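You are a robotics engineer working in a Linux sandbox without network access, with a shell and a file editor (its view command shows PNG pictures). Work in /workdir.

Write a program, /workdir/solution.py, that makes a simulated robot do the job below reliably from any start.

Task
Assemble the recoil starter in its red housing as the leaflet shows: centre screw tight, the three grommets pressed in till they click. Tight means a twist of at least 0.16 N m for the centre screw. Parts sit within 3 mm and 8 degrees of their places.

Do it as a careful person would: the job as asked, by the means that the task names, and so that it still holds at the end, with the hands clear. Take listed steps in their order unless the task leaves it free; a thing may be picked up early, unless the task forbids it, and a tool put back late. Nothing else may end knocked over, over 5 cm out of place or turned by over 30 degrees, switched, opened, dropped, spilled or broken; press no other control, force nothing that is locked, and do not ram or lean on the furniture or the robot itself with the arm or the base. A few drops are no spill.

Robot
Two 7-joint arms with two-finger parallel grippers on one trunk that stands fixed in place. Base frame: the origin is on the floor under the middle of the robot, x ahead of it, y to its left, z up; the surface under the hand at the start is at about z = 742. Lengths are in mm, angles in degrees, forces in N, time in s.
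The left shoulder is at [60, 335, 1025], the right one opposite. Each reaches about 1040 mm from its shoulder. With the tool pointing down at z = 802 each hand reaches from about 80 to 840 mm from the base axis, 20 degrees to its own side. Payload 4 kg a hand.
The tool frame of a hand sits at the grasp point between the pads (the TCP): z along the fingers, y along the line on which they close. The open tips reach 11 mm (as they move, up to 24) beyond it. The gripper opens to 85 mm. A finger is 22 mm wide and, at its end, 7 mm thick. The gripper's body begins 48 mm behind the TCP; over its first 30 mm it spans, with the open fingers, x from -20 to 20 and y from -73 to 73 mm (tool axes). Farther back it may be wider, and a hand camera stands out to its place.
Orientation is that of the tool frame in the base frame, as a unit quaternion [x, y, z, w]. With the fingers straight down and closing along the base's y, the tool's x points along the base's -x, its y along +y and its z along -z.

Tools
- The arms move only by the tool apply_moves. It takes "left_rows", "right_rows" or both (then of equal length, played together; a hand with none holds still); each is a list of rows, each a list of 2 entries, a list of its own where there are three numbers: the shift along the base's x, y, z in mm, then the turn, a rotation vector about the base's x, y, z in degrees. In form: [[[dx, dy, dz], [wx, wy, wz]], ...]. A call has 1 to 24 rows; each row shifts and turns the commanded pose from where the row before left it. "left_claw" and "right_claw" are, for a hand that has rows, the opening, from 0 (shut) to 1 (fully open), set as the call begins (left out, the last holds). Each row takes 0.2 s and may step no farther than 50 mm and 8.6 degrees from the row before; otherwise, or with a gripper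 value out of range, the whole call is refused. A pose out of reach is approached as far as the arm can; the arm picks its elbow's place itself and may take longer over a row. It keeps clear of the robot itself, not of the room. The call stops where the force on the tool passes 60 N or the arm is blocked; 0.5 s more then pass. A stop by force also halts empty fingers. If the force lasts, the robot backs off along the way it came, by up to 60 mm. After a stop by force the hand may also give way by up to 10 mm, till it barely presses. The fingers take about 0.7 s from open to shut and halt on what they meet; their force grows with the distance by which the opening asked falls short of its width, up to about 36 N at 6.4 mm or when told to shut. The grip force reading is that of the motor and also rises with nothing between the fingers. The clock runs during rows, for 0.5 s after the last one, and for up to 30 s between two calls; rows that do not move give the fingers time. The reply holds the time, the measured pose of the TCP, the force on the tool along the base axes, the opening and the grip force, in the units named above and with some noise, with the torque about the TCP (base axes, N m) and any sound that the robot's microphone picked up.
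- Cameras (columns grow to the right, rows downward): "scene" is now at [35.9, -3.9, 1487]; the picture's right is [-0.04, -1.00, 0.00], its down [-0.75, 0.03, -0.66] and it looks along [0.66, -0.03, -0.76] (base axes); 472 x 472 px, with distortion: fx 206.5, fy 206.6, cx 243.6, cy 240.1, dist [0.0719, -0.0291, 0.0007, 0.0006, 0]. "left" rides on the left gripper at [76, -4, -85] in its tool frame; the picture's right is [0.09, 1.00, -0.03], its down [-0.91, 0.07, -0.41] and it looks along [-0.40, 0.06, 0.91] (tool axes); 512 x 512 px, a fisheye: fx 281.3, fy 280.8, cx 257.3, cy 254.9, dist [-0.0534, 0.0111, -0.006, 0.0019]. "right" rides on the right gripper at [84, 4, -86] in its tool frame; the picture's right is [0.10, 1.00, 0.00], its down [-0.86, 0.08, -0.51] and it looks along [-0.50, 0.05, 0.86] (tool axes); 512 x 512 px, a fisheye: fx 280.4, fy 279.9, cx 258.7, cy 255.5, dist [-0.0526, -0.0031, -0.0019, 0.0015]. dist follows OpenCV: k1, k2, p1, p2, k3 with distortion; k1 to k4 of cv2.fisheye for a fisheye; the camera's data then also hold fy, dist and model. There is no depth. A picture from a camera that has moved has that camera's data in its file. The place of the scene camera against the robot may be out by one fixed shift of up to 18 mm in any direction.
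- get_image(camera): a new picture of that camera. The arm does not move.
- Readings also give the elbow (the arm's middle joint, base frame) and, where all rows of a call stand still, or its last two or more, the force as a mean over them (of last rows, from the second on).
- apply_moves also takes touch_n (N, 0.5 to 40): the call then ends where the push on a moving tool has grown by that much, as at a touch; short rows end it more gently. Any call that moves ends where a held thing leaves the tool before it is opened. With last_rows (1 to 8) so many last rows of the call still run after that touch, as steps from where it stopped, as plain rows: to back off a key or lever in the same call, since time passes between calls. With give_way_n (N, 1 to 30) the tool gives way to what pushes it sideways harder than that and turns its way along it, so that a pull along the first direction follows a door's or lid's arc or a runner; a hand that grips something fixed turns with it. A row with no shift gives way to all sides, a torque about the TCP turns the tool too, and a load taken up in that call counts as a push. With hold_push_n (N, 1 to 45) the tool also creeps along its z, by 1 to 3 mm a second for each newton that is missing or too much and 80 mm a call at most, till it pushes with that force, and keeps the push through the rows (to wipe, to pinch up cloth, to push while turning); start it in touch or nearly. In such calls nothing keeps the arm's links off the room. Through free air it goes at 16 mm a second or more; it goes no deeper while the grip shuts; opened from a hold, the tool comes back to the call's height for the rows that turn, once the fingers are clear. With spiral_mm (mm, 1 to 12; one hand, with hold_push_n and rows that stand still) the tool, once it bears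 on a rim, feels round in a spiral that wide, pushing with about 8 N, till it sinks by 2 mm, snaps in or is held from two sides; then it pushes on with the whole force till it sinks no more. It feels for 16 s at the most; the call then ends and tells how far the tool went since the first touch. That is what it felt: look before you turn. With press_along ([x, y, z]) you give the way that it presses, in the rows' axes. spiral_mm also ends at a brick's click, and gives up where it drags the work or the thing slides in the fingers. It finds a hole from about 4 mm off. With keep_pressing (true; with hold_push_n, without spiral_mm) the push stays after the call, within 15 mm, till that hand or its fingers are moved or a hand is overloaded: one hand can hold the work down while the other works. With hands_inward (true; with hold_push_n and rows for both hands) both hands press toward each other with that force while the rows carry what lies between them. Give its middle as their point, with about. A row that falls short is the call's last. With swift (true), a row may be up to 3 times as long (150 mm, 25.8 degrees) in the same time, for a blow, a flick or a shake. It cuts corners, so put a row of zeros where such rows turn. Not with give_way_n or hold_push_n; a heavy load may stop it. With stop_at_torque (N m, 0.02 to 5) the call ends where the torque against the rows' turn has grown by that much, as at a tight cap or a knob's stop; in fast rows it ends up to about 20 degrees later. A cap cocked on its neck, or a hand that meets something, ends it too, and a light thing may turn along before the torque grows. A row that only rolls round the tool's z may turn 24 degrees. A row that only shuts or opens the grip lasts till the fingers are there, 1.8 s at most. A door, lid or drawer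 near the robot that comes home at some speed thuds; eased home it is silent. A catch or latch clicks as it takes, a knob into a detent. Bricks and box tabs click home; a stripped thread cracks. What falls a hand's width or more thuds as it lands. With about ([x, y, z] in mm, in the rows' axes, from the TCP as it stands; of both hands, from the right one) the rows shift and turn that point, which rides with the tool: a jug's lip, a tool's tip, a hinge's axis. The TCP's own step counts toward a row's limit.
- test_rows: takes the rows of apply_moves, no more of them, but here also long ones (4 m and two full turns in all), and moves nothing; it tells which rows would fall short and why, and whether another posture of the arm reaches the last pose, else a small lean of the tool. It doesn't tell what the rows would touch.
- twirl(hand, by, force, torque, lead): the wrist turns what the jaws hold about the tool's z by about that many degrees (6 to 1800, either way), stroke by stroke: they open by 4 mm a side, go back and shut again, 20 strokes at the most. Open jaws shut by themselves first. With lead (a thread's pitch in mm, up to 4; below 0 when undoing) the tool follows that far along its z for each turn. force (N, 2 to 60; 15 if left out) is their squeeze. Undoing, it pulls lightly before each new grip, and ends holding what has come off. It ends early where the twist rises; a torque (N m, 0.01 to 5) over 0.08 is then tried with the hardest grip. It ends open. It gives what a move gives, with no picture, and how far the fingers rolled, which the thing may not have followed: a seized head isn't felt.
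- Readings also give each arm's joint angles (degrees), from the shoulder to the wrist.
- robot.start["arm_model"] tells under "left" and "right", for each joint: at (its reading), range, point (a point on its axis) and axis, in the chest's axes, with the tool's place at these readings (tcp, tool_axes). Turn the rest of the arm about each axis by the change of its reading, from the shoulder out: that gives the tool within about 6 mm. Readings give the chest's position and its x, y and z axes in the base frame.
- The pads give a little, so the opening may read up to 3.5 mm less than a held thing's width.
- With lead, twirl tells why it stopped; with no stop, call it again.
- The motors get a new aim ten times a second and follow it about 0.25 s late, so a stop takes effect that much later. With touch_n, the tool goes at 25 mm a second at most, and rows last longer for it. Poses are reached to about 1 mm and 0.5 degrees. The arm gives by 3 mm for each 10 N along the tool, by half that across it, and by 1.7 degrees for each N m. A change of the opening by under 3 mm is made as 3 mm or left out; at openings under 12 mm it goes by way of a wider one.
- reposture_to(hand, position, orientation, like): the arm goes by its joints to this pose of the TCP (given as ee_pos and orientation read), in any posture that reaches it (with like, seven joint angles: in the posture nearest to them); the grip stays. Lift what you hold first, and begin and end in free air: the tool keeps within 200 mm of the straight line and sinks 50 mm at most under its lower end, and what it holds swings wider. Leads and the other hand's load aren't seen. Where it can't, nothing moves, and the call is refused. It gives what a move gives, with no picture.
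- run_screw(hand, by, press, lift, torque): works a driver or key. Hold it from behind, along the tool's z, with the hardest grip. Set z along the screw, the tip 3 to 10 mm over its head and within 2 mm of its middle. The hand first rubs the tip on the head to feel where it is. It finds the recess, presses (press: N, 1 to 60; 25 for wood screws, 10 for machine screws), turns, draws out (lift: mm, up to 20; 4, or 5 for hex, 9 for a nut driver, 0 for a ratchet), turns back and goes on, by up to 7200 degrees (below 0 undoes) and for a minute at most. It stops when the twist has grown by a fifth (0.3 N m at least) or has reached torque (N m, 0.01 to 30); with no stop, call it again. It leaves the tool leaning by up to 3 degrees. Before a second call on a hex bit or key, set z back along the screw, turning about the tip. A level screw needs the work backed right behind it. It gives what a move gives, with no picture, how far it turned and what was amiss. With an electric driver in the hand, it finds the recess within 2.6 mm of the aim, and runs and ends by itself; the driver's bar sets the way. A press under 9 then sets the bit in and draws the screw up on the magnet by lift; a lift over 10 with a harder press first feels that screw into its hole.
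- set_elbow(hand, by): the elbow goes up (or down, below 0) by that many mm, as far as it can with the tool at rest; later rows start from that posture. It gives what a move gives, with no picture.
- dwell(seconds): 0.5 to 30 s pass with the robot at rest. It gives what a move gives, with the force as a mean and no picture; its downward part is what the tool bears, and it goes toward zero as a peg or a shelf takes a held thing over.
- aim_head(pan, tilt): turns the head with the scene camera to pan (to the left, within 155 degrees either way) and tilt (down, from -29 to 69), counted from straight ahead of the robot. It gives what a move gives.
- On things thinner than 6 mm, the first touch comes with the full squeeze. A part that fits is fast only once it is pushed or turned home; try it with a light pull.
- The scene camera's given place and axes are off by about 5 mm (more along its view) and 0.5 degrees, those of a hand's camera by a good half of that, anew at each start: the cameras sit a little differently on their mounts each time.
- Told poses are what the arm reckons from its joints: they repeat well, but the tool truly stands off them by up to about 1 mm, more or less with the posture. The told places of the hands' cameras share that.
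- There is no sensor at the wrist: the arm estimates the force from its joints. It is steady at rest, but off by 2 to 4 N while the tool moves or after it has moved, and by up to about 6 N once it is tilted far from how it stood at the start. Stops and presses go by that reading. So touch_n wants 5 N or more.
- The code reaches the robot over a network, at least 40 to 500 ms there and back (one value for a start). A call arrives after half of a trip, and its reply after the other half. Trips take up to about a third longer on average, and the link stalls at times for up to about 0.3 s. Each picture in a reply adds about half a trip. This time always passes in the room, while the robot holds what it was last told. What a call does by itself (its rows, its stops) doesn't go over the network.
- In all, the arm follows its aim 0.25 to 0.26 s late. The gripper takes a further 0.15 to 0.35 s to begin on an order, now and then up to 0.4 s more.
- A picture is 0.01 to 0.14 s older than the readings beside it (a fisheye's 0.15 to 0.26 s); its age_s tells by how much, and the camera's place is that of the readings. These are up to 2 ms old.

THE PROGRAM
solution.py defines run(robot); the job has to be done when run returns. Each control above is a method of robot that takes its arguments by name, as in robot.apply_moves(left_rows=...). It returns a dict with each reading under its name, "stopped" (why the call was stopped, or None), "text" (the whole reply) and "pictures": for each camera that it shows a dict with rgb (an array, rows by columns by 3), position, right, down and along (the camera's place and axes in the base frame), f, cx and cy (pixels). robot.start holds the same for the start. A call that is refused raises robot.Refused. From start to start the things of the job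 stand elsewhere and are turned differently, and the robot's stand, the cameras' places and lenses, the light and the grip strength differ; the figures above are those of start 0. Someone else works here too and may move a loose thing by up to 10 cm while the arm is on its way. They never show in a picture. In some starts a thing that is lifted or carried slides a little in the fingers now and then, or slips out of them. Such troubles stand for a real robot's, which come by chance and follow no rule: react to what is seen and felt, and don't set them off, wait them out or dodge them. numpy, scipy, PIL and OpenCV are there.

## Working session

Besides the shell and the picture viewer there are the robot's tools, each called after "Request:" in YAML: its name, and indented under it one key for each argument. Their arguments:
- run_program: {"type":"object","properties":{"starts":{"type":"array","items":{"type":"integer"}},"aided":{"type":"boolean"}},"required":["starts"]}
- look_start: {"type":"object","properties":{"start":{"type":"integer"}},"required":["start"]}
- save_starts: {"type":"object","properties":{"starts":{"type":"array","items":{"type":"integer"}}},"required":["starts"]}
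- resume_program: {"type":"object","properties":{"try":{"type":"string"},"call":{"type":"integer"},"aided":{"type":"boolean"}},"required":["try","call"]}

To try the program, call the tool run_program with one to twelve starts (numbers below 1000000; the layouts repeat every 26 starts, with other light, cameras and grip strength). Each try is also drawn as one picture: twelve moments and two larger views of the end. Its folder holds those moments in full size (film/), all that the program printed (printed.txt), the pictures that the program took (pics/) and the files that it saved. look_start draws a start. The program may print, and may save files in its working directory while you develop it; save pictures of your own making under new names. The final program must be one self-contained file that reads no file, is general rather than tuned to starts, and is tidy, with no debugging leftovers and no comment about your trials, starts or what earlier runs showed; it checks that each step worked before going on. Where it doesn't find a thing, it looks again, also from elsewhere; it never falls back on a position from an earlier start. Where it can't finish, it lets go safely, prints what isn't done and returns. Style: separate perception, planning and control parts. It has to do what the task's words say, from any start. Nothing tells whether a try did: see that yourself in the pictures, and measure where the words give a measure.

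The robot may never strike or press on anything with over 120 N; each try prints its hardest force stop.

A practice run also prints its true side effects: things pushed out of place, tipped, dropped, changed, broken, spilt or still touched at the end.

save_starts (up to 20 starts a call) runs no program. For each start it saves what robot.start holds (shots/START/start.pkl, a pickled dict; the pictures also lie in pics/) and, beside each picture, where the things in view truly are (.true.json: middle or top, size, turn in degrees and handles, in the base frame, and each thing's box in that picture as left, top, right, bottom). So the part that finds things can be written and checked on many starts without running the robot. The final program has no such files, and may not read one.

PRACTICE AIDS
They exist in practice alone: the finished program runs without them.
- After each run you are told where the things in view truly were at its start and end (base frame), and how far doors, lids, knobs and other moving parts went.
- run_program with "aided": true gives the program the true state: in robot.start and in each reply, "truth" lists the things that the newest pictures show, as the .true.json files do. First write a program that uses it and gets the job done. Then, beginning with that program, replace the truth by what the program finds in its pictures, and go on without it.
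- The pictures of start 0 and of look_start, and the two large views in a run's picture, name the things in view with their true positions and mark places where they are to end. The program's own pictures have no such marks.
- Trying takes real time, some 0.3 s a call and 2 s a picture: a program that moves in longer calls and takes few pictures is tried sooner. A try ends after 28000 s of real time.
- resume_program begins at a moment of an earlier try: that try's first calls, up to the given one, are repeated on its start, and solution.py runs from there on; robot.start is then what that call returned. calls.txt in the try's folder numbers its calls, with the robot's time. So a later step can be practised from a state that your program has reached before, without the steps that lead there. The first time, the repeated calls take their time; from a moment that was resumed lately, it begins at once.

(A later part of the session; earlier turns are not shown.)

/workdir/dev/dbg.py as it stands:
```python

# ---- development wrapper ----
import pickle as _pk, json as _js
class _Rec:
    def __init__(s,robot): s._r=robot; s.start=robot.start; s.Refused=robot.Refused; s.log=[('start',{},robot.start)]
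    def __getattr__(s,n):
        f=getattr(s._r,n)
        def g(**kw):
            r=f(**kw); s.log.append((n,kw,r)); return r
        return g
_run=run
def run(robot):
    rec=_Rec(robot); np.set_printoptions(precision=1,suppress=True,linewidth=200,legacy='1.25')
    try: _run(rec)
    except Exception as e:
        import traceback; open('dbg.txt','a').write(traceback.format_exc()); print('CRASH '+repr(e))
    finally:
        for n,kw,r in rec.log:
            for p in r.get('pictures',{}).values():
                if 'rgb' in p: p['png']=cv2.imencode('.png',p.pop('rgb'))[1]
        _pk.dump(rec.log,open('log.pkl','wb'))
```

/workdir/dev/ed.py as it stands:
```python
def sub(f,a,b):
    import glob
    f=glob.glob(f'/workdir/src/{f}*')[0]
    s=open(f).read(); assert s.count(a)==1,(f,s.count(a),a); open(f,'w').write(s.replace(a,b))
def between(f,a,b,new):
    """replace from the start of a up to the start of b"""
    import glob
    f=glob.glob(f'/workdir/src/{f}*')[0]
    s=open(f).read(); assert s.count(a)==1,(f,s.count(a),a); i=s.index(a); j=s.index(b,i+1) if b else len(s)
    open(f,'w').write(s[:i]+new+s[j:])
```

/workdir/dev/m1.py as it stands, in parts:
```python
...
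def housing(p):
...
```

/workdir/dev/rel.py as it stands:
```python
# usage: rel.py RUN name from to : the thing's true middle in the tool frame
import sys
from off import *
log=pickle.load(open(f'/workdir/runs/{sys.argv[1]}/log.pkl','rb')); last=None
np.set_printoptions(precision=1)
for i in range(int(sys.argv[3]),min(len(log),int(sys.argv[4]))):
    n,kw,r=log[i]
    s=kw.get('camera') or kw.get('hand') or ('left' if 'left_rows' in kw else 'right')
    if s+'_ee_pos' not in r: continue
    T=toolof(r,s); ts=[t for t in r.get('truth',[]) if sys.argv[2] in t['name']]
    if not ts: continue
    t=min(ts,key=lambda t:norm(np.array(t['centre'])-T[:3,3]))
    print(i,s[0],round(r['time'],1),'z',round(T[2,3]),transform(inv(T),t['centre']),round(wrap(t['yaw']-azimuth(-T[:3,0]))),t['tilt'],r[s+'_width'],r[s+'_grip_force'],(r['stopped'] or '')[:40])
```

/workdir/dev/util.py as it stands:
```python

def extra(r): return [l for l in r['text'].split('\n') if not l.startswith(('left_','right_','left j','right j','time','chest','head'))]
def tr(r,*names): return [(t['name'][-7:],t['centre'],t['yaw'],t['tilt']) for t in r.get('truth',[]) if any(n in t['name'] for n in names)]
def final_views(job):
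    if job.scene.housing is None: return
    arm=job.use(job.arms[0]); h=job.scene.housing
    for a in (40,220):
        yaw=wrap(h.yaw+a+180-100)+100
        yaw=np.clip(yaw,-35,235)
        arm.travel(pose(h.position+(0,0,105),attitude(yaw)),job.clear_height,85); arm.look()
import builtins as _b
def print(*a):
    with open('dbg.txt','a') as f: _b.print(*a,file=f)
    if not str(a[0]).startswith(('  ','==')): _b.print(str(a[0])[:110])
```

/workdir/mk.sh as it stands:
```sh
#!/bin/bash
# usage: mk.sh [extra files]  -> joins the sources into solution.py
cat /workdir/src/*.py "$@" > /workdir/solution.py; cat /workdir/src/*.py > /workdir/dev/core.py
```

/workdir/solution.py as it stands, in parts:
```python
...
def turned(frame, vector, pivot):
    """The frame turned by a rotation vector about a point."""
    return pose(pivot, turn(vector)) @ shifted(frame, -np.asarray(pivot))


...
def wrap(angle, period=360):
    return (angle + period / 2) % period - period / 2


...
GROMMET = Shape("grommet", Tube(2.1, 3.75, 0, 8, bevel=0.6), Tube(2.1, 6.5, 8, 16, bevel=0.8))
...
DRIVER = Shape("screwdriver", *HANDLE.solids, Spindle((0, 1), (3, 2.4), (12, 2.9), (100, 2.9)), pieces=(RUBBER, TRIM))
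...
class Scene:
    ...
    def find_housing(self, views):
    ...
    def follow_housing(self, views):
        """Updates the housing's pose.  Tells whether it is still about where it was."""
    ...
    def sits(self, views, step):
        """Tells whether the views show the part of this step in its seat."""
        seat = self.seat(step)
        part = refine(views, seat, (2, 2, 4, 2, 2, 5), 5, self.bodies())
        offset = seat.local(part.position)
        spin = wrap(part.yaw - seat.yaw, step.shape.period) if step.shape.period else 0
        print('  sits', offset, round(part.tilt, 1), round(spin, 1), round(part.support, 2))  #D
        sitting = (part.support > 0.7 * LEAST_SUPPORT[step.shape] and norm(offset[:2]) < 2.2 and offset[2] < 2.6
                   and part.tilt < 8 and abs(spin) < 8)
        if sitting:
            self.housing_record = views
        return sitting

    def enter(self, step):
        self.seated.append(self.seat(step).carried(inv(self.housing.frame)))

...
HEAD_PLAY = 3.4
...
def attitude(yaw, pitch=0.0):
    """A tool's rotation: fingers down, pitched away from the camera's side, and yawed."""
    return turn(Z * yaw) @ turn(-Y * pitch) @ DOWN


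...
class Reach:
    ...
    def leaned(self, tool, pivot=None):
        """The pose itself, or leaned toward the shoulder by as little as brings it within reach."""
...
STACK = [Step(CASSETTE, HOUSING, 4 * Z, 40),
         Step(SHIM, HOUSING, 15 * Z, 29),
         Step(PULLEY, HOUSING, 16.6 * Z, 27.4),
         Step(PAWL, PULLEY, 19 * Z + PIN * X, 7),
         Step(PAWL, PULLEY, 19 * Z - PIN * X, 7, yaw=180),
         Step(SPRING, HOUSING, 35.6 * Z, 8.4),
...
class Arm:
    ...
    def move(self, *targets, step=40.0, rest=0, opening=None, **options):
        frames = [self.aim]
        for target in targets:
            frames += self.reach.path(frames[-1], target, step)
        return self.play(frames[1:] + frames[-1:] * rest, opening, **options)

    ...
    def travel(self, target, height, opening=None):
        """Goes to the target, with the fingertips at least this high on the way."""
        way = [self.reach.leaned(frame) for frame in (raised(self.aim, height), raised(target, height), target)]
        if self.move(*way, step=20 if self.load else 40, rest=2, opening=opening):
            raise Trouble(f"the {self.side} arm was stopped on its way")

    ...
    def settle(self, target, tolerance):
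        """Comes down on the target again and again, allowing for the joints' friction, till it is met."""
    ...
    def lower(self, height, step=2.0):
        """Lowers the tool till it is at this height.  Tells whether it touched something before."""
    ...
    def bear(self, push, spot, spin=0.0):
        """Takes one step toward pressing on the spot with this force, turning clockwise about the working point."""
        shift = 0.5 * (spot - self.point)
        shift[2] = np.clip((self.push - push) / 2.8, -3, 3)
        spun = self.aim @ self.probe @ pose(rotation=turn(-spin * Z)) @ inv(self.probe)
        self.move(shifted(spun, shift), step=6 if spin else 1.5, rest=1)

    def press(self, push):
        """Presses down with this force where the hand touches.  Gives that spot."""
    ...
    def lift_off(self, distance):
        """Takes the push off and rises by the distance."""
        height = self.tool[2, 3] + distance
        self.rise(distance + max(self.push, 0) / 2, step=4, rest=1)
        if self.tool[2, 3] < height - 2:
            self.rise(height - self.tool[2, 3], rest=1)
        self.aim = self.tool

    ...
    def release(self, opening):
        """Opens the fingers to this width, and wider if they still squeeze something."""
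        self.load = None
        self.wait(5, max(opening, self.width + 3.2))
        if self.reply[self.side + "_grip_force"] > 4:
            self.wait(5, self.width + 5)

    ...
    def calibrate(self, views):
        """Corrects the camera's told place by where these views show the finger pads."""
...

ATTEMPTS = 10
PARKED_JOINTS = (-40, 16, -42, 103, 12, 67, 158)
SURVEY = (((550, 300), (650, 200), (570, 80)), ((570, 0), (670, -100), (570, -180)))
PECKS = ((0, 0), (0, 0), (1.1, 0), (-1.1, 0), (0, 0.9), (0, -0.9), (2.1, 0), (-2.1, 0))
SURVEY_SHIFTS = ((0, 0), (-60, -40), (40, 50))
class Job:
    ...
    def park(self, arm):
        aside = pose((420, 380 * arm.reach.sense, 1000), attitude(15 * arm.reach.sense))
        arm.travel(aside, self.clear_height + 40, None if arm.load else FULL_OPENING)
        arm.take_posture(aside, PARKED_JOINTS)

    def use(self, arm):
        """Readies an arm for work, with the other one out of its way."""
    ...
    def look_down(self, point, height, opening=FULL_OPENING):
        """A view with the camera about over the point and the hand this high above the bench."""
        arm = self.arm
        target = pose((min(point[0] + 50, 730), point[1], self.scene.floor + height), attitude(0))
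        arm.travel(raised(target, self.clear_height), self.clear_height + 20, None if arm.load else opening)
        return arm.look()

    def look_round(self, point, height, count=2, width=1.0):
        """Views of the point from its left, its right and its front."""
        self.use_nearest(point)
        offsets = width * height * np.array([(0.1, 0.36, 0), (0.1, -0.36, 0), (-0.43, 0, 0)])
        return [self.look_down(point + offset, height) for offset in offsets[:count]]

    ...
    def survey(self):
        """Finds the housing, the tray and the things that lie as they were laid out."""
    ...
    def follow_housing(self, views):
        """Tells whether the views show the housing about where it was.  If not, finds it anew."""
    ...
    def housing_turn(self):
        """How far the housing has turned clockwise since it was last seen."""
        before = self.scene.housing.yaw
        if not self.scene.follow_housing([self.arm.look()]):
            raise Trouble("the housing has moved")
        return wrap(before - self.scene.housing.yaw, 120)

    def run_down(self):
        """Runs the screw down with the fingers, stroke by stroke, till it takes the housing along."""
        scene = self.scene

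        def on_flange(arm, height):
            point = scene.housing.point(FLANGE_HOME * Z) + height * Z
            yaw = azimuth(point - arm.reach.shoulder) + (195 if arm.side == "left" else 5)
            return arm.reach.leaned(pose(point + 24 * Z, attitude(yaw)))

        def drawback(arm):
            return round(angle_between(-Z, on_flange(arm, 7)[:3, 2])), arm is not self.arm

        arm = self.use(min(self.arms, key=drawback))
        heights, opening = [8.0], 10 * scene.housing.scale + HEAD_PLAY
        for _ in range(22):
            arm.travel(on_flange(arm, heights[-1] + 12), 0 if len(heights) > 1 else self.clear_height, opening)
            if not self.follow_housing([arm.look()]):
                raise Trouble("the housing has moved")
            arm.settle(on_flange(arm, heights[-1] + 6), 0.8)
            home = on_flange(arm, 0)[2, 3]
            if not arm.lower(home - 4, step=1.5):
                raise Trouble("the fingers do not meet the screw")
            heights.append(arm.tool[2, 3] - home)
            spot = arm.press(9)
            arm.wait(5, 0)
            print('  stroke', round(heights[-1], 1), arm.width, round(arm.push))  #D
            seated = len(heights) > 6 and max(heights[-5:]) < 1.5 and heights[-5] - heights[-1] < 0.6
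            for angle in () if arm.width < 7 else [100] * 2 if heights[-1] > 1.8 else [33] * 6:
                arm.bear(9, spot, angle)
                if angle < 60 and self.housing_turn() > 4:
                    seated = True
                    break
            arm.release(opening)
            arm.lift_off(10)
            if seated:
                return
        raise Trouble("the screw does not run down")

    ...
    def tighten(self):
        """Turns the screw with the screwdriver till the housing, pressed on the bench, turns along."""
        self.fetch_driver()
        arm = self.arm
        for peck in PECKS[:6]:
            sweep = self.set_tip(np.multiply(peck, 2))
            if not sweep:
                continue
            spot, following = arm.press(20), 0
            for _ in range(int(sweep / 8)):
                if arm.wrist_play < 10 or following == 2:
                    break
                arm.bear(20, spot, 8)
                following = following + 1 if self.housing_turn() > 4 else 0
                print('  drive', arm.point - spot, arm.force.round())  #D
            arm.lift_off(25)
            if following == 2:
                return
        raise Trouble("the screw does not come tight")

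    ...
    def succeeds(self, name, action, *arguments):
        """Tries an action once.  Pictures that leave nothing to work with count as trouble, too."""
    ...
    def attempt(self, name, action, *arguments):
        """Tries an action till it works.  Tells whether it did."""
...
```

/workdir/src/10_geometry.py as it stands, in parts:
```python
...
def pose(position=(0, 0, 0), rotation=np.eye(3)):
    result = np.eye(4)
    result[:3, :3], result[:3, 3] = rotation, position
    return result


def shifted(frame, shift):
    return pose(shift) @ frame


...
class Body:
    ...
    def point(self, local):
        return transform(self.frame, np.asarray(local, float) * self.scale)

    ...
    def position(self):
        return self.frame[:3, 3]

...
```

```bash
cd /workdir && cat > /tmp/e1.py <<'EOF'
from ed import *
sub('25','part.tilt < 8 and abs(spin) < 8)','part.tilt < 8 and abs(spin) < 6.5)')
sub('50','''        heights, opening = [8.0], 10 * scene.housing.scale + HEAD_PLAY
''','''        heights, opening, heading = [8.0], 10 * scene.housing.scale + HEAD_PLAY, scene.housing.yaw
''')
sub('50','''                    seated = True
                    break
            arm.release(opening)
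''','''                    self.turn_housing(heading + 5)
                    seated = True
                    break
            arm.release(opening)
''')
sub('50','''    def run_down(self):''','''    def turn_housing(self, heading):
        """Takes the push off the held screw, so that the housing turns easily, and turns it back to the heading."""
        arm = self.arm
        arm.lift_off(0)
        arm.move(turned(arm.aim, Z * np.clip(wrap(heading - self.scene.housing.yaw), 0, 45), arm.point), rest=2)
        print('  turned back', self.housing_turn(), arm.push)  #D

    def run_down(self):''')
EOF
./py /tmp/e1.py; ./mk.sh dev/util.py dev/dbg.py; python -m py_compile solution.py; awk '/== run the screw/{f=1} /== put the screwd/{f=0} f' runs/043_start53/dbg.txt | cut -c1-70 | tr -s ' ' | tr '\n' ';'
```

```text
== run the screw down 539; housing [-0.6 0.1 -0.2] -0.1 0.84; stroke 6.1 10.4 8; housing [ 1.5 -0.6 -0.2] -0.7 0.82; stroke 5.6 10.4 10; housing [ 1.6 -0.9 -0.2] -0.4 0.83; stroke 5.3 10.0 7; housing [ 1.2 -1. -0.1] -0.6 0.83; stroke 4.9 10.0 7; housing [ 1.8 -1.5 -0.1] -1.1 0.83; stroke 4.5 10.4 9; housing [ 1.6 -1.4 -0.1] -0.6 0.84; stroke 4.0 10.0 9; housing [ 2.7 -1.4 -0.1] -1.5 0.82; stroke 3.8 10.0 7; housing [ 1.7 -1.6 -0. ] -1.2 0.83; stroke 3.2 10.0 7; housing [ 2.2 -1.4 -0. ] -1.4 0.84; stroke 2.8 10.4 7; housing [ 2.5 -2.5 -0. ] -1.7 0.85; stroke 2.1 10.4 7; housing [ 2.2 -1.6 -0.1] -1.7 0.84; stroke 1.3 10.0 7; housing [ 0.2 -0.5 -0.1] -0.2 0.8; housing [ 0.1 0.6 -0.1] -0.0 0.83; housing [-0.2 0.3 -0.1] -0.0 0.83; housing [ 1.3 1.3 -0.1] -0.3 0.8; housing [ 0. -0.1 -0.1] -0.1 0.82; housing [ 0.2 0.1 -0.2] -0.2 0.83; housing [ 0.9 -1.3 0.1] -0.3 0.84; stroke 1.5 10.0 8; housing [ 0.2 -0.6 0.1] -0.1 0.81; housing [0.2 0.4 0. ] -0.0 0.84; housing [-0.1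 0.2 -0.1] -0.0 0.82; housing [-0. 0.2 -0. ] -0.0 0.82; housing [-0.5 0.4 -0.1] 0.1 0.84; housing [ 0. 0.3 -0.2] 0.0 0.84; housing [ 0.6 -1.1 0.1] -0.2 0.84; stroke 1.0 10.0 6; housing [ 0.5 -0.4 0.1] 0.1 0.78; housing [-0.2 0.2 0. ] -0.0 0.84; housing [-0. 0.2 -0. ] -0.0 0.83; housing [ 0.1 0.2 -0. ] -0.2 0.79; housing [ 1.8 -0.2 -0.1] -11.4 0.82;== tighten the screw 758; driver fits 0.73 0.73 -0.7; see driver [752.4 -51.3 743.6] 86 106 0.73; see driver [754.6 -49.5 744.3] 86 106 0.75; driver grip [-45.1 -18.8 0. ] 102.03430388821403 160 0.989 160; down False [-0.4 -0.2 -0.7]; width 1.1; load [-1.2 -0.3 0.5] [-0.1 0. 0.1] 0.75 33.2; load [ 0. -0.2 0. ] [ 0.1 0.1 -0.1] 0.67 33.2; housing [-0.6 -0.5 0.2] -0.2 0.75; tip True [-1.1 0.6 -3.1] 78 -52 call 787; housing [-0.4 -0.6 -0.1] -0.3 0.83; drive [ 1.3 0.4 -0. ] [-2. 2. 17.]; housing [ 0.2 -0.1 -0.1] 0.1 0.85; drive [ 1.4 -0. -0.3] [-3. 1. 14.]; housing [-0.1 0.1 -0.1] 0.1 0.82; drive [ 1.9 0.1 -1.1] [-3. 0. 13.]; housing [ 0.2 0.3 -0. ] -0.1 0.82; drive [ 2.3 0.2 -1. ] [-3. -0. 17.]; housing [0.4 0.3 0. ] -0.1 0.82; drive [ 3. -0. -0.8] [-1. 3. 16.]; housing [ 0. -0.1 0. ] -0.3 0.8; drive [ 2.8 -0.4 -0.9] [-1. 2. 17.]; housing [ 0. -1. 0.] -3.3 0.79; drive [ 2.2 -1.4 -0.9] [-4. 2. 17.]; housing [-1.1 -0.7 0. ] -7.4 0.81; drive [ 0.9 -2.6 -0.7] [-4. 1. 16.]; housing [0.1 0. 0. ] -6.4 0.83; drive [ 0.6 -2.8 -0.7] [-2. 1. 16.];
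```

Request:
run_program:
  starts: [54,59]

```text
start 54: the program ran to its end; ended at 1598 s after 744 calls; force stops 0; side effects: none; picture: runs/044_start54/film.png
truly, at the start (base frame, mm): red starter housing middle [578.0, -19.0, 760.0], turned -71.0 degrees; spring cassette middle [466.0, 165.0, 743.0], turned -63.0 degrees; starter shim middle [598.0, -140.0, 756.0], turned -94.0 degrees; white rope pulley middle [645.0, 183.0, 750.0], turned -89.0 degrees; black pawl middle [663.0, -120.0, 751.0], turned 7.0 degrees; black pawl middle [634.0, -118.0, 751.0], turned -4.0 degrees; friction spring middle [578.0, -185.0, 751.0], turned -103.0 degrees; gold friction plate middle [474.0, 255.0, 742.0], turned -79.0 degrees; centre screw middle [640.0, -213.0, 755.0], turned -77.0 degrees; rubber grommet middle [526.0, -118.0, 756.0], turned -94.0 degrees; rubber grommet middle [503.0, -138.0, 755.0], turned -100.0 degrees; rubber grommet middle [494.0, -198.0, 755.0], turned -76.0 degrees; orange ring nut middle [531.0, -347.0, 748.0], turned -38.0 degrees; red neck ring middle [568.0, -478.0, 741.0]; iron impeller middle [478.0, -498.0, 750.0], turned -72.0 degrees; cross screwdriver middle [770.0, -13.0, 753.0], turned -95.0 degrees
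truly, at the end (base frame, mm): red starter housing middle [587.0, -11.0, 760.0], turned -90.0 degrees; white rope pulley middle [580.0, -11.0, 766.0], turned -91.0 degrees; black pawl middle [586.0, -29.0, 776.0], turned -89.0 degrees; gold friction plate middle [580.0, -11.0, 785.0], turned 150.0 degrees; centre screw middle [580.0, -11.0, 778.0], turned 148.0 degrees; rubber grommet middle [550.0, -63.0, 765.0], turned -95.0 degrees; rubber grommet middle [551.0, 41.0, 765.0], turned -103.0 degrees; rubber grommet middle [640.0, -12.0, 765.0], turned -87.0 degrees; orange ring nut middle [531.0, -347.0, 748.0], turned -38.0 degrees; iron impeller middle [478.0, -498.0, 750.0], turned -72.0 degrees; new filter middle [607.0, 427.0, 764.0], turned -48.0 degrees; red neck ring middle [568.0, -478.0, 741.0]; grey hose tail middle [678.0, -474.0, 759.0], turned -140.0 degrees; cream diffuser middle [512.0, -646.0, 762.0], turned -137.0 degrees; scrap tray middle [733.0, 446.0, 753.0], turned -81.0 degrees; blue pump casing middle [655.0, -626.0, 770.0], turned -99.0 degrees
The starter is assembled.

start 59: the program ran to its end; ended at 1539 s after 795 calls; force stops 0; side effects: none; picture: runs/044_start59/film.png
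truly, at the start (base frame, mm): red starter housing middle [628.0, 76.0, 754.0], turned -89.0 degrees; spring cassette middle [504.0, 194.0, 737.0], turned -52.0 degrees; starter shim middle [625.0, -54.0, 750.0], turned -84.0 degrees; white rope pulley middle [669.0, 280.0, 744.0], turned -124.0 degrees; black pawl middle [696.0, -50.0, 745.0], turned 7.0 degrees; black pawl middle [658.0, -93.0, 745.0], turned 11.0 degrees; friction spring middle [594.0, -112.0, 745.0], turned -91.0 degrees; gold friction plate middle [473.0, 306.0, 736.0], turned -65.0 degrees; centre screw middle [698.0, -120.0, 753.0], turned -88.0 degrees; rubber grommet middle [553.0, -55.0, 750.0], turned -88.0 degrees; rubber grommet middle [534.0, -89.0, 749.0], turned -68.0 degrees; rubber grommet middle [540.0, -128.0, 749.0], turned -101.0 degrees; orange ring nut middle [608.0, -301.0, 742.0], turned -137.0 degrees; iron impeller middle [507.0, -398.0, 744.0], turned -56.0 degrees; red neck ring middle [688.0, -406.0, 734.0]; scrap tray middle [690.0, 464.0, 748.0], turned -135.0 degrees
truly, at the end (base frame, mm): red starter housing middle [637.0, 86.0, 754.0], turned -110.0 degrees; white rope pulley middle [631.0, 88.0, 760.0], turned -111.0 degrees; black pawl middle [629.0, 69.0, 769.0], turned -111.0 degrees; gold friction plate middle [630.0, 88.0, 778.0], turned -148.0 degrees; centre screw middle [631.0, 88.0, 771.0], turned 124.0 degrees; rubber grommet middle [585.0, 51.0, 758.0], turned -74.0 degrees; rubber grommet middle [686.0, 68.0, 758.0], turned -43.0 degrees; rubber grommet middle [621.0, 146.0, 758.0], turned -124.0 degrees; iron impeller middle [507.0, -398.0, 744.0], turned -56.0 degrees; cream diffuser middle [545.0, -555.0, 756.0], turned -123.0 degrees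; orange ring nut middle [608.0, -301.0, 742.0], turned -137.0 degrees; new filter middle [508.0, 585.0, 756.0], turned -96.0 degrees; red neck ring middle [688.0, -406.0, 734.0]; scrap tray middle [690.0, 464.0, 748.0], turned -135.0 degrees; blue pump casing middle [694.0, -569.0, 764.0], turned -107.0 degrees; grey hose tail middle [761.0, -390.0, 753.0], turned -103.0 degrees
The starter is assembled.
```

```bash
cd /workdir; for r in 54 59; do grep -B3 "turned back" runs/044_start$r/dbg.txt | cut -c1-60 | tr -s ' ' | tr '\n' ';'; echo; awk '/== tighten the screw/{f=1} /== put the screwd/{f=0} f' runs/044_start$r/dbg.txt | grep "housing\|tip\|drive " | cut -c1-70 | tr -s ' ' | tr '\n' ';'; echo; done
```

```text
 housing [0.1 0.3 0. ] -0.1 0.81; housing [ 2.9 -0. -0. ] -10.2 0.84; housing [-2.9 0.3 0.1] 7.7 0.81; turned back -7.74639214910944 2.8;
 housing [0.8 1.3 0.3] 0.1 0.8; tip True [-0.2 0.6 -2.5] 64 -56 call 514; housing [ 0.6 0.4 -0. ] -0.1 0.83; drive [1.3 0.4 0.1] [ 2. 4. 15.]; housing [ 0.1 -0.4 -0. ] 0.0 0.78; drive [ 2. 0.1 -0.2] [ 1. 4. 19.]; housing [ 0.3 -0. -0.1] 0.0 0.81; drive [ 2.9 0. -0.1] [ 3. 3. 18.]; housing [ 0.2 -0.3 -0.1] 0.0 0.83; drive [ 3.2 -0.3 -0.5] [ 5. 4. 18.]; housing [ 0.1 -0.3 -0. ] -0.1 0.81; drive [ 2.8 -1.1 -0. ] [ 5. 2. 16.]; housing [-0. -0.1 -0. ] 0.0 0.81; drive [ 2.1 -1.8 -0.3] [ 4. 3. 18.]; housing [-0.2 -0.3 -0. ] 0.0 0.78; drive [ 1.8 -1.8 -0.2] [ 4. 4. 19.]; housing [-0.2 -0. -0.1] -0.1 0.79; drive [ 0.7 -2.2 -0.3] [ 2. 3. 17.]; housing [ 0.1 -0.1 -0.1] 0.1 0.8; drive [-0.2 -1.6 -1.4] [ 2. 1. 18.]; housing [-0. -0.4 -0.1] -0.0 0.78; drive [-0.8 -1.6 -1.6] [ 2. 2. 15.]; housing [-0. 0. -0.1] -0.1 0.79; drive [-1. -1.8 -1.8] [ 0. 2. 19.]; housing [-0.2 -0.2 -0.1] -0.3 0.78; drive [-1.3 -1. -1.9] [-0. 2. 18.]; housing [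 0.2 -0.2 -0.1] -0.5 0.81; drive [-1.1 -0.6 -1.7] [-2. 1. 20.]; housing [ 0.5 0.2 -0.1] -6.2 0.8; drive [ 0.2 -0.3 -2.1] [-2. 1. 21.]; housing [ 0. -0.7 -0.1] -7.2 0.84; drive [ 0. -0.4 -2. ] [-2. 1. 19.];
 stroke 0.7 10.0 8; housing [ 0.9 -0.3 -0. ] -26.4 0.78; housing [-2.1 0.1 -0. ] 26.6 0.79; turned back -26.57708777301775 4.1;
 housing [-0. 0.4 0.2] -0.0 0.79; tip True [-0.8 -0.7 -0.9] 74 -46 call 549; housing [ 0. 0. -0.] 0.0 0.83; drive [ 1.1 -0.3 -1.6] [-1. 5. 24.]; housing [ 0.3 -0.1 -0. ] -0.0 0.82; drive [ 1.1 -1. -1.6] [ 0. 4. 21.]; housing [ 0.3 -0.3 -0. ] 0.1 0.84; drive [ 1.2 -1.6 -2.7] [-0. 3. 21.]; housing [ 0.1 -0.1 -0. ] -0.1 0.81; drive [ 1.2 -1.7 -2.7] [ 0. 2. 21.]; housing [ 0. -0.2 -0.1] -0.2 0.79; drive [ 1.1 -1.4 -2.4] [ 2. 1. 22.]; housing [ 1.1 -0.8 -0.1] -3.4 0.78; drive [ 1.6 -2.6 -2.8] [ 2. 2. 21.]; housing [ 0.3 -0.4 -0. ] -6.1 0.78; drive [ 1.5 -2.9 -2.9] [ 4. 1. 19.]; housing [-0.2 -0.4 -0. ] -6.4 0.78; drive [ 1.4 -2.9 -2.9] [ 2. -1. 22.];
```

View /workdir/runs/044_start59/film.png

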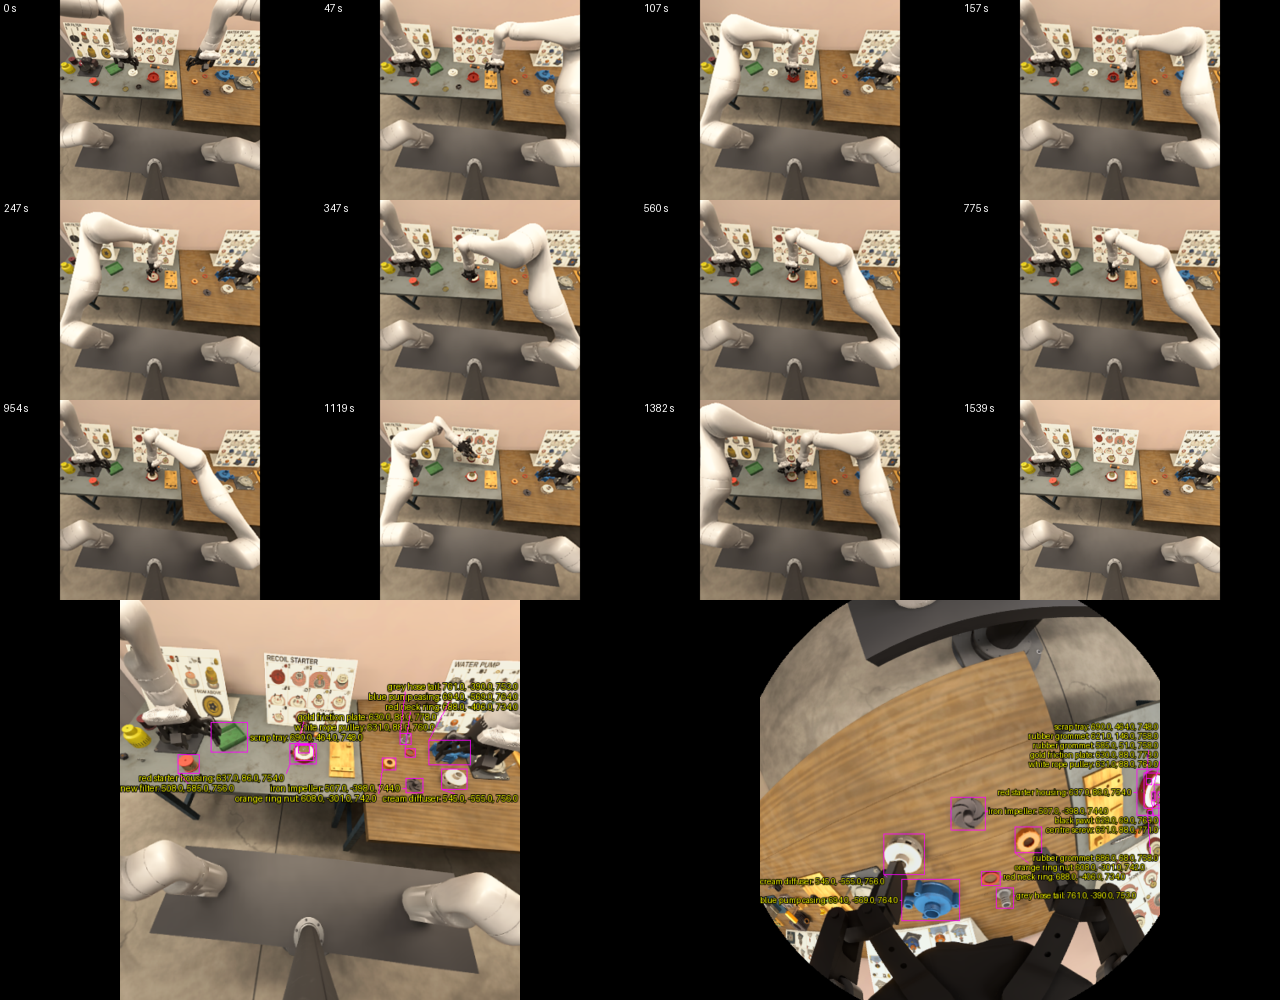

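```bash
cd /workdir && cat > dev/mu.py <<'EOF'

def run(robot):
    j=Job(robot); sc=j.scene; arm=j.use(j.arms[0]); j.park(arm)
    views=[j.look_down(np.array(s),173,o) for s,o in zip(((650,200),(570,80),(570,-20)),(55,70,85))]; arm.calibrate(views)
    sc.find_housing(views); j.follow_housing(j.look_round(sc.housing.position,110))
    t=arm.reach.leaned(pose(sc.housing.point(44*Z)+24*Z,attitude(0)))
    arm.travel(shifted(t,12*Z),j.clear_height,0); arm.settle(shifted(t,6*Z),0.8)
    def sweep(d):
        out=[]
        for s in (d,-2*d,2*d,-d):
            arm.move(shifted(arm.aim,s*Y),step=3,rest=3); out.append(np.r_[arm.force[1:],arm.point[1],(arm.aim-arm.tool)[1,3],(arm.tool-arm.aim)[2,3]])
        return np.array(out)
    f=sweep(10); base=(f[2]-f[1])/2; z0=f[1:3,1].mean()
    arm.lower(t[2,3]-5); res=[]
    for p in (14,30):
        arm.press(p); o=sweep(14); h=(o[2]-o[1])/2
        res.append((round(o[1:3,1].mean()-z0,1),round(h[0]-base[0],1),round(h[3]-base[3],1),round(o[1:3,4].mean(),1)))
    y0=sc.housing.position[1]; arm.move(shifted(arm.aim,14*Y),step=3,rest=2); py=arm.point[1]; arm.lift_off(30); j.follow_housing(j.look_round(sc.housing.position,110))
    print('mu '+str(res)+' moved %.1f of %.1f'%(sc.housing.position[1]-y0,py-y0))
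EOF
./mk.sh dev/util.py dev/mu.py dev/dbg.py; python -m py_compile solution.py; sed -n '/^HOUSING/,/^CASSETTE/p;/^RIM/,+2p' src/10_geometry.py | head -12
```

```text
RIM = Shape("housing", Tube(51.9, 55, 0, 28), *LUGS.solids, period=120, pieces=(LIP,))
HOUSING = Shape("housing", *RIM.solids, Tube(0, 51.9, 0, 4), Tube(29.6, 32.8, 4, 8, gap=3.6),
HOUSING = Shape("housing", *RIM.solids, Tube(0, 51.9, 0, 4), Tube(29.6, 32.8, 4, 8, gap=3.6),
                Tube(3.2, 8, 4, 44, bevel=0.8), Tube(3.2, 5.1, 44, 46, bevel=0.5), period=360, pieces=(LIP,))
                Tube(3.2, 8, 4, 44, bevel=0.8), Tube(3.2, 5.1, 44, 46, bevel=0.5), period=360, pieces=(LIP,))
CASSETTE = Shape("spring cassette", Tube(27.5, 29, 0, 11), Tube(9.7, 27.5, 0, 10), Tube(8.5, 9.7, 0, 10.7),
```

Request:
run_program:
  starts: [53,54,56,79]
  aided: true

```text
start 53: the program ran to its end; ended at 92 s after 47 calls; force stops 0; side effects: none; picture: runs/045_start53/film.png
truly, at the start (base frame, mm): red starter housing middle [540.0, 53.0, 762.0], turned -114.0 degrees; spring cassette middle [534.0, 364.0, 745.0], turned -40.0 degrees; starter shim middle [590.0, -65.0, 756.0], turned -86.0 degrees; white rope pulley middle [619.0, 250.0, 752.0], turned -99.0 degrees; black pawl middle [681.0, -50.0, 753.0], turned 9.0 degrees; black pawl middle [638.0, -84.0, 753.0], turned -15.0 degrees; friction spring middle [609.0, -111.0, 753.0], turned -121.0 degrees; gold friction plate middle [489.0, 195.0, 744.0], turned -75.0 degrees; centre screw middle [676.0, -101.0, 757.0], turned -84.0 degrees; rubber grommet middle [523.0, -65.0, 758.0], turned -87.0 degrees; rubber grommet middle [509.0, -123.0, 757.0], turned -107.0 degrees; rubber grommet middle [542.0, -141.0,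 757.0], turned -82.0 degrees; new filter middle [492.0, 475.0, 764.0], turned -56.0 degrees; scrap tray middle [657.0, 447.0, 755.0], turned -80.0 degrees; cross screwdriver middle [726.0, 45.0, 754.0], turned -74.0 degrees; orange ring nut middle [619.0, -321.0, 750.0], turned -37.0 degrees
truly, at the end (base frame, mm): red starter housing middle [540.0, 68.0, 762.0], turned -113.0 degrees; spring cassette middle [534.0, 364.0, 745.0], turned -40.0 degrees; starter shim middle [590.0, -65.0, 756.0], turned -86.0 degrees; white rope pulley middle [619.0, 250.0, 752.0], turned -99.0 degrees; black pawl middle [681.0, -50.0, 753.0], turned 9.0 degrees; black pawl middle [638.0, -84.0, 753.0], turned -15.0 degrees; friction spring middle [609.0, -111.0, 753.0], turned -121.0 degrees; gold friction plate middle [489.0, 195.0, 744.0], turned -75.0 degrees; centre screw middle [676.0, -101.0, 757.0], turned -84.0 degrees; rubber grommet middle [523.0, -65.0, 758.0], turned -87.0 degrees; rubber grommet middle [509.0, -123.0, 757.0], turned -107.0 degrees; rubber grommet middle [542.0, -141.0, 757.0], turned -82.0 degrees; cross screwdriver middle [726.0, 45.0, 754.0], turned -74.0 degrees; iron impeller middle [507.0, -420.0, 753.0], turned -41.0 degrees; cream diffuser middle [496.0, -566.0, 765.0], turned -31.0 degrees; red neck ring middle [598.0, -401.0, 742.0]
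mu [(10.8, -4.6, 2.6, 7.2), (26.3, -10.1, 7.0, 18.4)] moved 14.2 of 5.4

start 54: the program ran to its end; ended at 105 s after 47 calls; force stops 0; side effects: none; picture: runs/045_start54/film.png
truly, at the start (base frame, mm): red starter housing middle [578.0, -19.0, 760.0], turned -71.0 degrees; spring cassette middle [466.0, 165.0, 743.0], turned -63.0 degrees; starter shim middle [598.0, -140.0, 756.0], turned -94.0 degrees; white rope pulley middle [645.0, 183.0, 750.0], turned -89.0 degrees; black pawl middle [663.0, -120.0, 751.0], turned 7.0 degrees; black pawl middle [634.0, -118.0, 751.0], turned -4.0 degrees; friction spring middle [578.0, -185.0, 751.0], turned -103.0 degrees; gold friction plate middle [474.0, 255.0, 742.0], turned -79.0 degrees; centre screw middle [640.0, -213.0, 755.0], turned -77.0 degrees; rubber grommet middle [526.0, -118.0, 756.0], turned -94.0 degrees; rubber grommet middle [503.0, -138.0, 755.0], turned -100.0 degrees; rubber grommet middle [494.0, -198.0, 755.0], turned -76.0 degrees; orange ring nut middle [531.0, -347.0, 748.0], turned -38.0 degrees; red neck ring middle [568.0, -478.0, 741.0]; iron impeller middle [478.0, -498.0, 750.0], turned -72.0 degrees; cross screwdriver middle [770.0, -13.0, 753.0], turned -95.0 degrees
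truly, at the end (base frame, mm): red starter housing middle [578.0, -5.0, 760.0], turned -71.0 degrees; spring cassette middle [466.0, 165.0, 743.0], turned -63.0 degrees; starter shim middle [598.0, -140.0, 756.0], turned -94.0 degrees; white rope pulley middle [645.0, 183.0, 750.0], turned -89.0 degrees; black pawl middle [663.0, -120.0, 751.0], turned 7.0 degrees; black pawl middle [634.0, -118.0, 751.0], turned -4.0 degrees; friction spring middle [578.0, -185.0, 751.0], turned -103.0 degrees; gold friction plate middle [474.0, 255.0, 742.0], turned -79.0 degrees; centre screw middle [640.0, -213.0, 755.0], turned -77.0 degrees; rubber grommet middle [526.0, -118.0, 756.0], turned -94.0 degrees; rubber grommet middle [503.0, -138.0, 755.0], turned -100.0 degrees; rubber grommet middle [494.0, -198.0, 755.0], turned -76.0 degrees; cross screwdriver middle [770.0, -13.0, 753.0], turned -95.0 degrees; orange ring nut middle [531.0, -347.0, 748.0], turned -38.0 degrees; iron impeller middle [478.0, -498.0, 750.0], turned -72.0 degrees; red neck ring middle [568.0, -478.0, 741.0]
mu [(11.0, -4.2, 2.9, 7.7), (25.1, -7.7, 5.4, 20.3)] moved 14.1 of 4.9

start 56: the program ran to its end; ended at 82 s after 47 calls; force stops 0; side effects: none; picture: runs/045_start56/film.png
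truly, at the start (base frame, mm): red starter housing middle [586.0, 28.0, 766.0], turned -100.0 degrees; spring cassette middle [462.0, 313.0, 748.0], turned -28.0 degrees; starter shim middle [617.0, -71.0, 762.0], turned -92.0 degrees; white rope pulley middle [653.0, 227.0, 756.0], turned -86.0 degrees; black pawl middle [641.0, -104.0, 757.0], turned -17.0 degrees; black pawl middle [677.0, -105.0, 757.0], turned 18.0 degrees; friction spring middle [607.0, -133.0, 757.0], turned -59.0 degrees; gold friction plate middle [499.0, 168.0, 747.0], turned -81.0 degrees; centre screw middle [701.0, -125.0, 765.0], turned -78.0 degrees; rubber grommet middle [513.0, -62.0, 761.0], turned -97.0 degrees; rubber grommet middle [519.0, -106.0, 761.0], turned -103.0 degrees; rubber grommet middle [529.0, -165.0, 762.0], turned -77.0 degrees; orange ring nut middle [567.0, -335.0, 753.0], turned -49.0 degrees; cross screwdriver middle [746.0, 125.0, 758.0], turned -101.0 degrees; scrap tray middle [695.0, 460.0, 757.0], turned -89.0 degrees; new filter middle [512.0, 580.0, 770.0], turned -69.0 degrees
truly, at the end (base frame, mm): red starter housing middle [586.0, 42.0, 766.0], turned -100.0 degrees; spring cassette middle [462.0, 313.0, 748.0], turned -28.0 degrees; starter shim middle [617.0, -71.0, 762.0], turned -92.0 degrees; white rope pulley middle [653.0, 227.0, 756.0], turned -86.0 degrees; black pawl middle [641.0, -104.0, 757.0], turned -17.0 degrees; black pawl middle [677.0, -105.0, 757.0], turned 18.0 degrees; friction spring middle [607.0, -133.0, 757.0], turned -59.0 degrees; gold friction plate middle [499.0, 168.0, 747.0], turned -81.0 degrees; centre screw middle [701.0, -125.0, 765.0], turned -78.0 degrees; rubber grommet middle [513.0, -62.0, 761.0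], turned -97.0 degrees; rubber grommet middle [519.0, -106.0, 761.0], turned -103.0 degrees; rubber grommet middle [529.0, -165.0, 762.0], turned -77.0 degrees; cross screwdriver middle [746.0, 125.0, 758.0], turned -101.0 degrees; orange ring nut middle [567.0, -335.0, 753.0], turned -49.0 degrees; iron impeller middle [522.0, -483.0, 755.0], turned -89.0 degrees; recoil starter leaflet middle [914.0, 49.0, 879.0], turned -88.0 degrees
mu [(9.2, -3.4, 2.4, 6.7), (25.5, -8.8, 5.9, 18.7)] moved 13.9 of 4.9

start 79: the program ran to its end; ended at 110 s after 47 calls; force stops 0; side effects: none; picture: runs/045_start79/film.png
truly, at the start (base frame, mm): red starter housing middle [540.0, 53.0, 762.0], turned -114.0 degrees; spring cassette middle [534.0, 364.0, 745.0], turned -40.0 degrees; starter shim middle [590.0, -65.0, 756.0], turned -86.0 degrees; white rope pulley middle [619.0, 250.0, 752.0], turned -99.0 degrees; black pawl middle [681.0, -50.0, 753.0], turned 9.0 degrees; black pawl middle [638.0, -84.0, 753.0], turned -15.0 degrees; friction spring middle [609.0, -111.0, 753.0], turned -121.0 degrees; gold friction plate middle [489.0, 195.0, 744.0], turned -75.0 degrees; centre screw middle [676.0, -101.0, 757.0], turned -84.0 degrees; rubber grommet middle [523.0, -65.0, 758.0], turned -87.0 degrees; rubber grommet middle [509.0, -123.0, 757.0], turned -107.0 degrees; rubber grommet middle [542.0, -141.0, 757.0], turned -82.0 degrees; new filter middle [492.0, 475.0, 764.0], turned -56.0 degrees; scrap tray middle [657.0, 447.0, 755.0], turned -80.0 degrees; orange ring nut middle [619.0, -321.0, 750.0], turned -37.0 degrees; grey hose tail middle [724.0, -323.0, 762.0], turned -121.0 degrees
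truly, at the end (base frame, mm): red starter housing middle [541.0, 67.0, 762.0], turned -113.0 degrees; spring cassette middle [534.0, 364.0, 745.0], turned -40.0 degrees; starter shim middle [590.0, -65.0, 756.0], turned -86.0 degrees; white rope pulley middle [619.0, 250.0, 752.0], turned -99.0 degrees; black pawl middle [681.0, -50.0, 753.0], turned 9.0 degrees; black pawl middle [638.0, -84.0, 753.0], turned -15.0 degrees; friction spring middle [609.0, -111.0, 753.0], turned -121.0 degrees; gold friction plate middle [489.0, 195.0, 744.0], turned -75.0 degrees; centre screw middle [676.0, -101.0, 757.0], turned -84.0 degrees; rubber grommet middle [523.0, -65.0, 758.0], turned -87.0 degrees; rubber grommet middle [509.0, -123.0, 757.0], turned -107.0 degrees; rubber grommet middle [542.0, -141.0, 757.0], turned -82.0 degrees; cross screwdriver middle [726.0, 45.0, 754.0], turned -74.0 degrees; iron impeller middle [507.0, -420.0, 753.0], turned -41.0 degrees; cream diffuser middle [496.0, -566.0, 765.0], turned -31.0 degrees; red neck ring middle [598.0, -401.0, 742.0]
mu [(11.7, -1.9, 3.1, 7.0), (28.9, -7.3, 8.0, 17.4)] moved 13.6 of 3.6
```

```bash
cd /workdir && cat > /tmp/e1.py <<'EOF'
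from ed import *
sub('50','''ATTEMPTS = 10
''','''ATTEMPTS = 10
# Under this push, the housing's friction on the bench holds about twice the twist that the screw needs.
DRIVING_PUSH = 27.0
''')
sub('50','spot, following = arm.press(20), 0','spot, following = arm.press(DRIVING_PUSH), 0')
sub('50','''                arm.bear(20, spot, 8)
                following = following + 1 if self.housing_turn() > 4 else 0
''','''                arm.bear(DRIVING_PUSH, spot, 8)
                following = following + 1 if self.housing_turn() > 4 and arm.push > 0.7 * DRIVING_PUSH else 0
''')
sub('50',"print('  drive', arm.point - spot, arm.force.round())","print('  drive', arm.point - spot, round(arm.push), arm.sounds)")
EOF
./py /tmp/e1.py; cat > dev/strip.py <<'EOF'

def run(robot):
    global DRIVING_PUSH
    j=Job(robot); j.survey(); sc=j.scene
    sc.loose=[b for b in sc.loose if b.shape in (GROMMET,DRIVER)]
    for st in STACK: sc.enter(st)
    j.attempt('t27',j.tighten)
    j.fetch_driver=lambda:None
    for DRIVING_PUSH in (36,46): j.succeeds('t',j.tighten); print('  ====')
EOF
./mk.sh dev/util.py dev/strip.py dev/dbg.py; python -m py_compile solution.py; grep "== tighten" runs/044_start59/dbg.txt; sed -n 1,3p runs/044_start59/calls.txt | cut -c1-100
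```

```text
== tighten the screw 514
1 2.5 s apply_moves
2 5.1 s apply_moves
3 8.2 s apply_moves
```

Request:
resume_program:
  try: "044_start59"
  call: 514
  aided: true

```text
start 59: the program ran to its end; ended at 1275 s after 150 calls; force stops 0; side effects: rs driver is still touched; picture: runs/046_start59/film.png
truly, at the start (base frame, mm): red starter housing middle [628.0, 76.0, 754.0], turned -89.0 degrees; spring cassette middle [504.0, 194.0, 737.0], turned -52.0 degrees; starter shim middle [625.0, -54.0, 750.0], turned -84.0 degrees; white rope pulley middle [669.0, 280.0, 744.0], turned -124.0 degrees; black pawl middle [696.0, -50.0, 745.0], turned 7.0 degrees; black pawl middle [658.0, -93.0, 745.0], turned 11.0 degrees; friction spring middle [594.0, -112.0, 745.0], turned -91.0 degrees; gold friction plate middle [473.0, 306.0, 736.0], turned -65.0 degrees; centre screw middle [698.0, -120.0, 753.0], turned -88.0 degrees; rubber grommet middle [553.0, -55.0, 750.0], turned -88.0 degrees; rubber grommet middle [534.0, -89.0, 749.0], turned -68.0 degrees; rubber grommet middle [540.0, -128.0, 749.0], turned -101.0 degrees; orange ring nut middle [608.0, -301.0, 742.0], turned -137.0 degrees; iron impeller middle [507.0, -398.0, 744.0], turned -56.0 degrees; red neck ring middle [688.0, -406.0, 734.0]; scrap tray middle [690.0, 464.0, 748.0], turned -135.0 degrees
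truly, at the end (base frame, mm): red starter housing middle [629.0, 83.0, 754.0], turned -131.0 degrees; white rope pulley middle [623.0, 87.0, 760.0], turned -131.0 degrees; black pawl middle [615.0, 69.0, 769.0], turned -130.0 degrees; gold friction plate middle [623.0, 87.0, 778.0], turned -170.0 degrees; centre screw middle [623.0, 87.0, 771.0], turned 87.0 degrees; rubber grommet middle [553.0, -55.0, 750.0], turned -88.0 degrees; rubber grommet middle [534.0, -89.0, 749.0], turned -68.0 degrees; rubber grommet middle [540.0, -128.0, 749.0], turned -101.0 degrees; cross screwdriver middle [635.0, 90.0, 907.0], turned 1.0 degrees; iron impeller middle [507.0, -398.0, 744.0], turned -56.0 degrees; recoil starter leaflet middle [903.0, 94.0, 861.0], turned -92.0 degrees; cream diffuser middle [545.0, -555.0, 756.0], turned -123.0 degrees; orange ring nut middle [608.0, -301.0, 742.0], turned -137.0 degrees; red neck ring middle [688.0, -406.0, 734.0]; blue pump casing middle [694.0, -569.0, 764.0], turned -107.0 degrees; grey hose tail middle [761.0, -390.0, 753.0], turned -103.0 degrees
Trying to t: the screwdriver has slid in the fingers.
Trying to t: the screwdriver has slid in the fingers.
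```

```bash
cd /workdir; awk '/== t27/{f=1} f' runs/046_start59/dbg.txt | cut -c1-80 | tr -s ' ' | sed 's/housing \[[^]]*\]/h/' | tr '\n' ';'; echo; ./py dev/rel.py 046_start59 driver 45 150 | awk 'NR%6==1' | cut -c1-70
```

```text
== t27 23; driver fits 0.71 0.71 0.5; see driver [743.5 -70.1 735.4] 86 83 0.71; see driver [742.5 -69.6 736.2] 86 83 0.6; driver grip [-48.8 0. 0. ] 79.3242780993524 16 0.97 160; down False [ 0.6 -0.4 0.4]; width 0.9; load [ 0.3 0.5 -0.2] [-0.2 0.1 0.2] 0.74 32.4; load [-0.3 0.2 0.1] [-0.1 -0. 0.1] 0.63 32.4; h 0.1 0.8; tip True [ 0.2 1. -2.7] 79 -46 call 59; h -0.1 0.84; drive [ 1.6 -0.4 0. ] 23 []; h 0.0 0.85; drive [ 3.2 -0.3 0.1] 24 []; h 0.1 0.85; drive [ 3.6 0. -1.3] 24 []; h -0.1 0.84; drive [ 3.8 -0.9 -1.4] 25 []; h -0.2 0.83; drive [ 3. -1.1 -1.4] 25 []; h -0.3 0.81; drive [ 2.6 -1.7 -1.1] 24 []; h -0.4 0.8; drive [ 1.2 -2. -1.6] 25 []; h -2.6 0.82; drive [ 0.3 -1.8 -1.4] 27 []; h -6.9 0.83; drive [ 1.2 -1.6 -1.5] 25 []; h -7.7 0.81; drive [ 0.3 -1.3 -1.8] 25 []; load [-6.5 -0.4 3.7] [ 0.1 -3.1 -0.1] 0.63 32.4; h -0.8 0.8; tip True [-0.4 -1.1 -0.2] 75 -45 call 102; h -0.0 0.82; drive [ 3.3 -1.6 -2.2] 31 []; h -0.0 0.82; drive [ 3.4 -1.8 -2.3] 34 []; h 0.0 0.85; drive [ 3.7 -2.6 -2.4] 32 []; h -0.0 0.84; drive [ 2.8 -2.6 -2.6] 34 []; h -0.1 0.83; drive [ 2.1 -3. -2.3] 35 []; h 0.1 0.81; drive [ 1.6 -2.4 -2.4] 33 []; h -0.0 0.82; drive [ 1. -2.4 -2.6] 34 []; h 0.3 0.78; drive [ 1.2 -2.1 -3.2] 35 []; h -0.0 0.8; drive [ 0.8 -1.6 -3.7] 32 []; h -0.2 0.81; drive [-0. 0.2 -4.6] 34 []; h -1.9 0.81; drive [ 0.2 0.3 -4.8] 34 []; h -6.4 0.8; drive [ 2. 0.2 -5.2] 35 []; h -1.3 0.79; drive [-1. -0.6 -7. ] 34 []; h -0.4 0.76; drive [-0.2 0.1 -9.8] 33 []; h -5.9 0.79; drive [ -0.8 1.1 -10.6] 34 []; load [-3.6 1. 2.1] [-0.1 -2.2 0.1] 0.31 31.6;Trying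 to t: the screwdriver has slid in the fingers.; ====; load [-3.5 -0.4 1.5] [ 0.2 -1.6 -0.1] 0.34 31.6;Trying to t: the screwdriver has slid in the fingers.; ====;
45 l 1123.3 z 758 [38.4 -0.4 61.6] -170 0 44.5 0.2 
53 l 1142.2 z 974 [39.1 -0.5 61.1] -157 86 32.4 36.0 
60 l 1153.5 z 946 [39.3 -0.9 61. ] -161 87 32.4 35.8 
66 l 1162.3 z 946 [39.2 -1.1 61.1] -166 87 32.4 35.7 
78 l 1174.0 z 944 [37.8 -0.7 61.1] -128 88 32.4 36.1 
88 l 1186.8 z 974 [35.9 -1.2 62.9] -124 89 32.4 35.6 
96 l 1199.6 z 958 [36.9 -1.2 62.1] -165 86 32.4 36.0 
102 l 1210.0 z 948 [36.9 -1.  62.3] -166 86 32.4 35.6 stopped in row 9
108 l 1219.5 z 946 [36.6 -1.3 62.8] -154 87 32.4 35.4 
117 l 1229.9 z 945 [35.5 -0.2 62.4] -141 88 32.8 35.6 
129 l 1241.7 z 943 [34.3 -2.  61.9] -89 90 32.4 35.7 
141 l 1255.3 z 952 [26.7 -2.2 60.7] -39 91 31.6 35.8 
```

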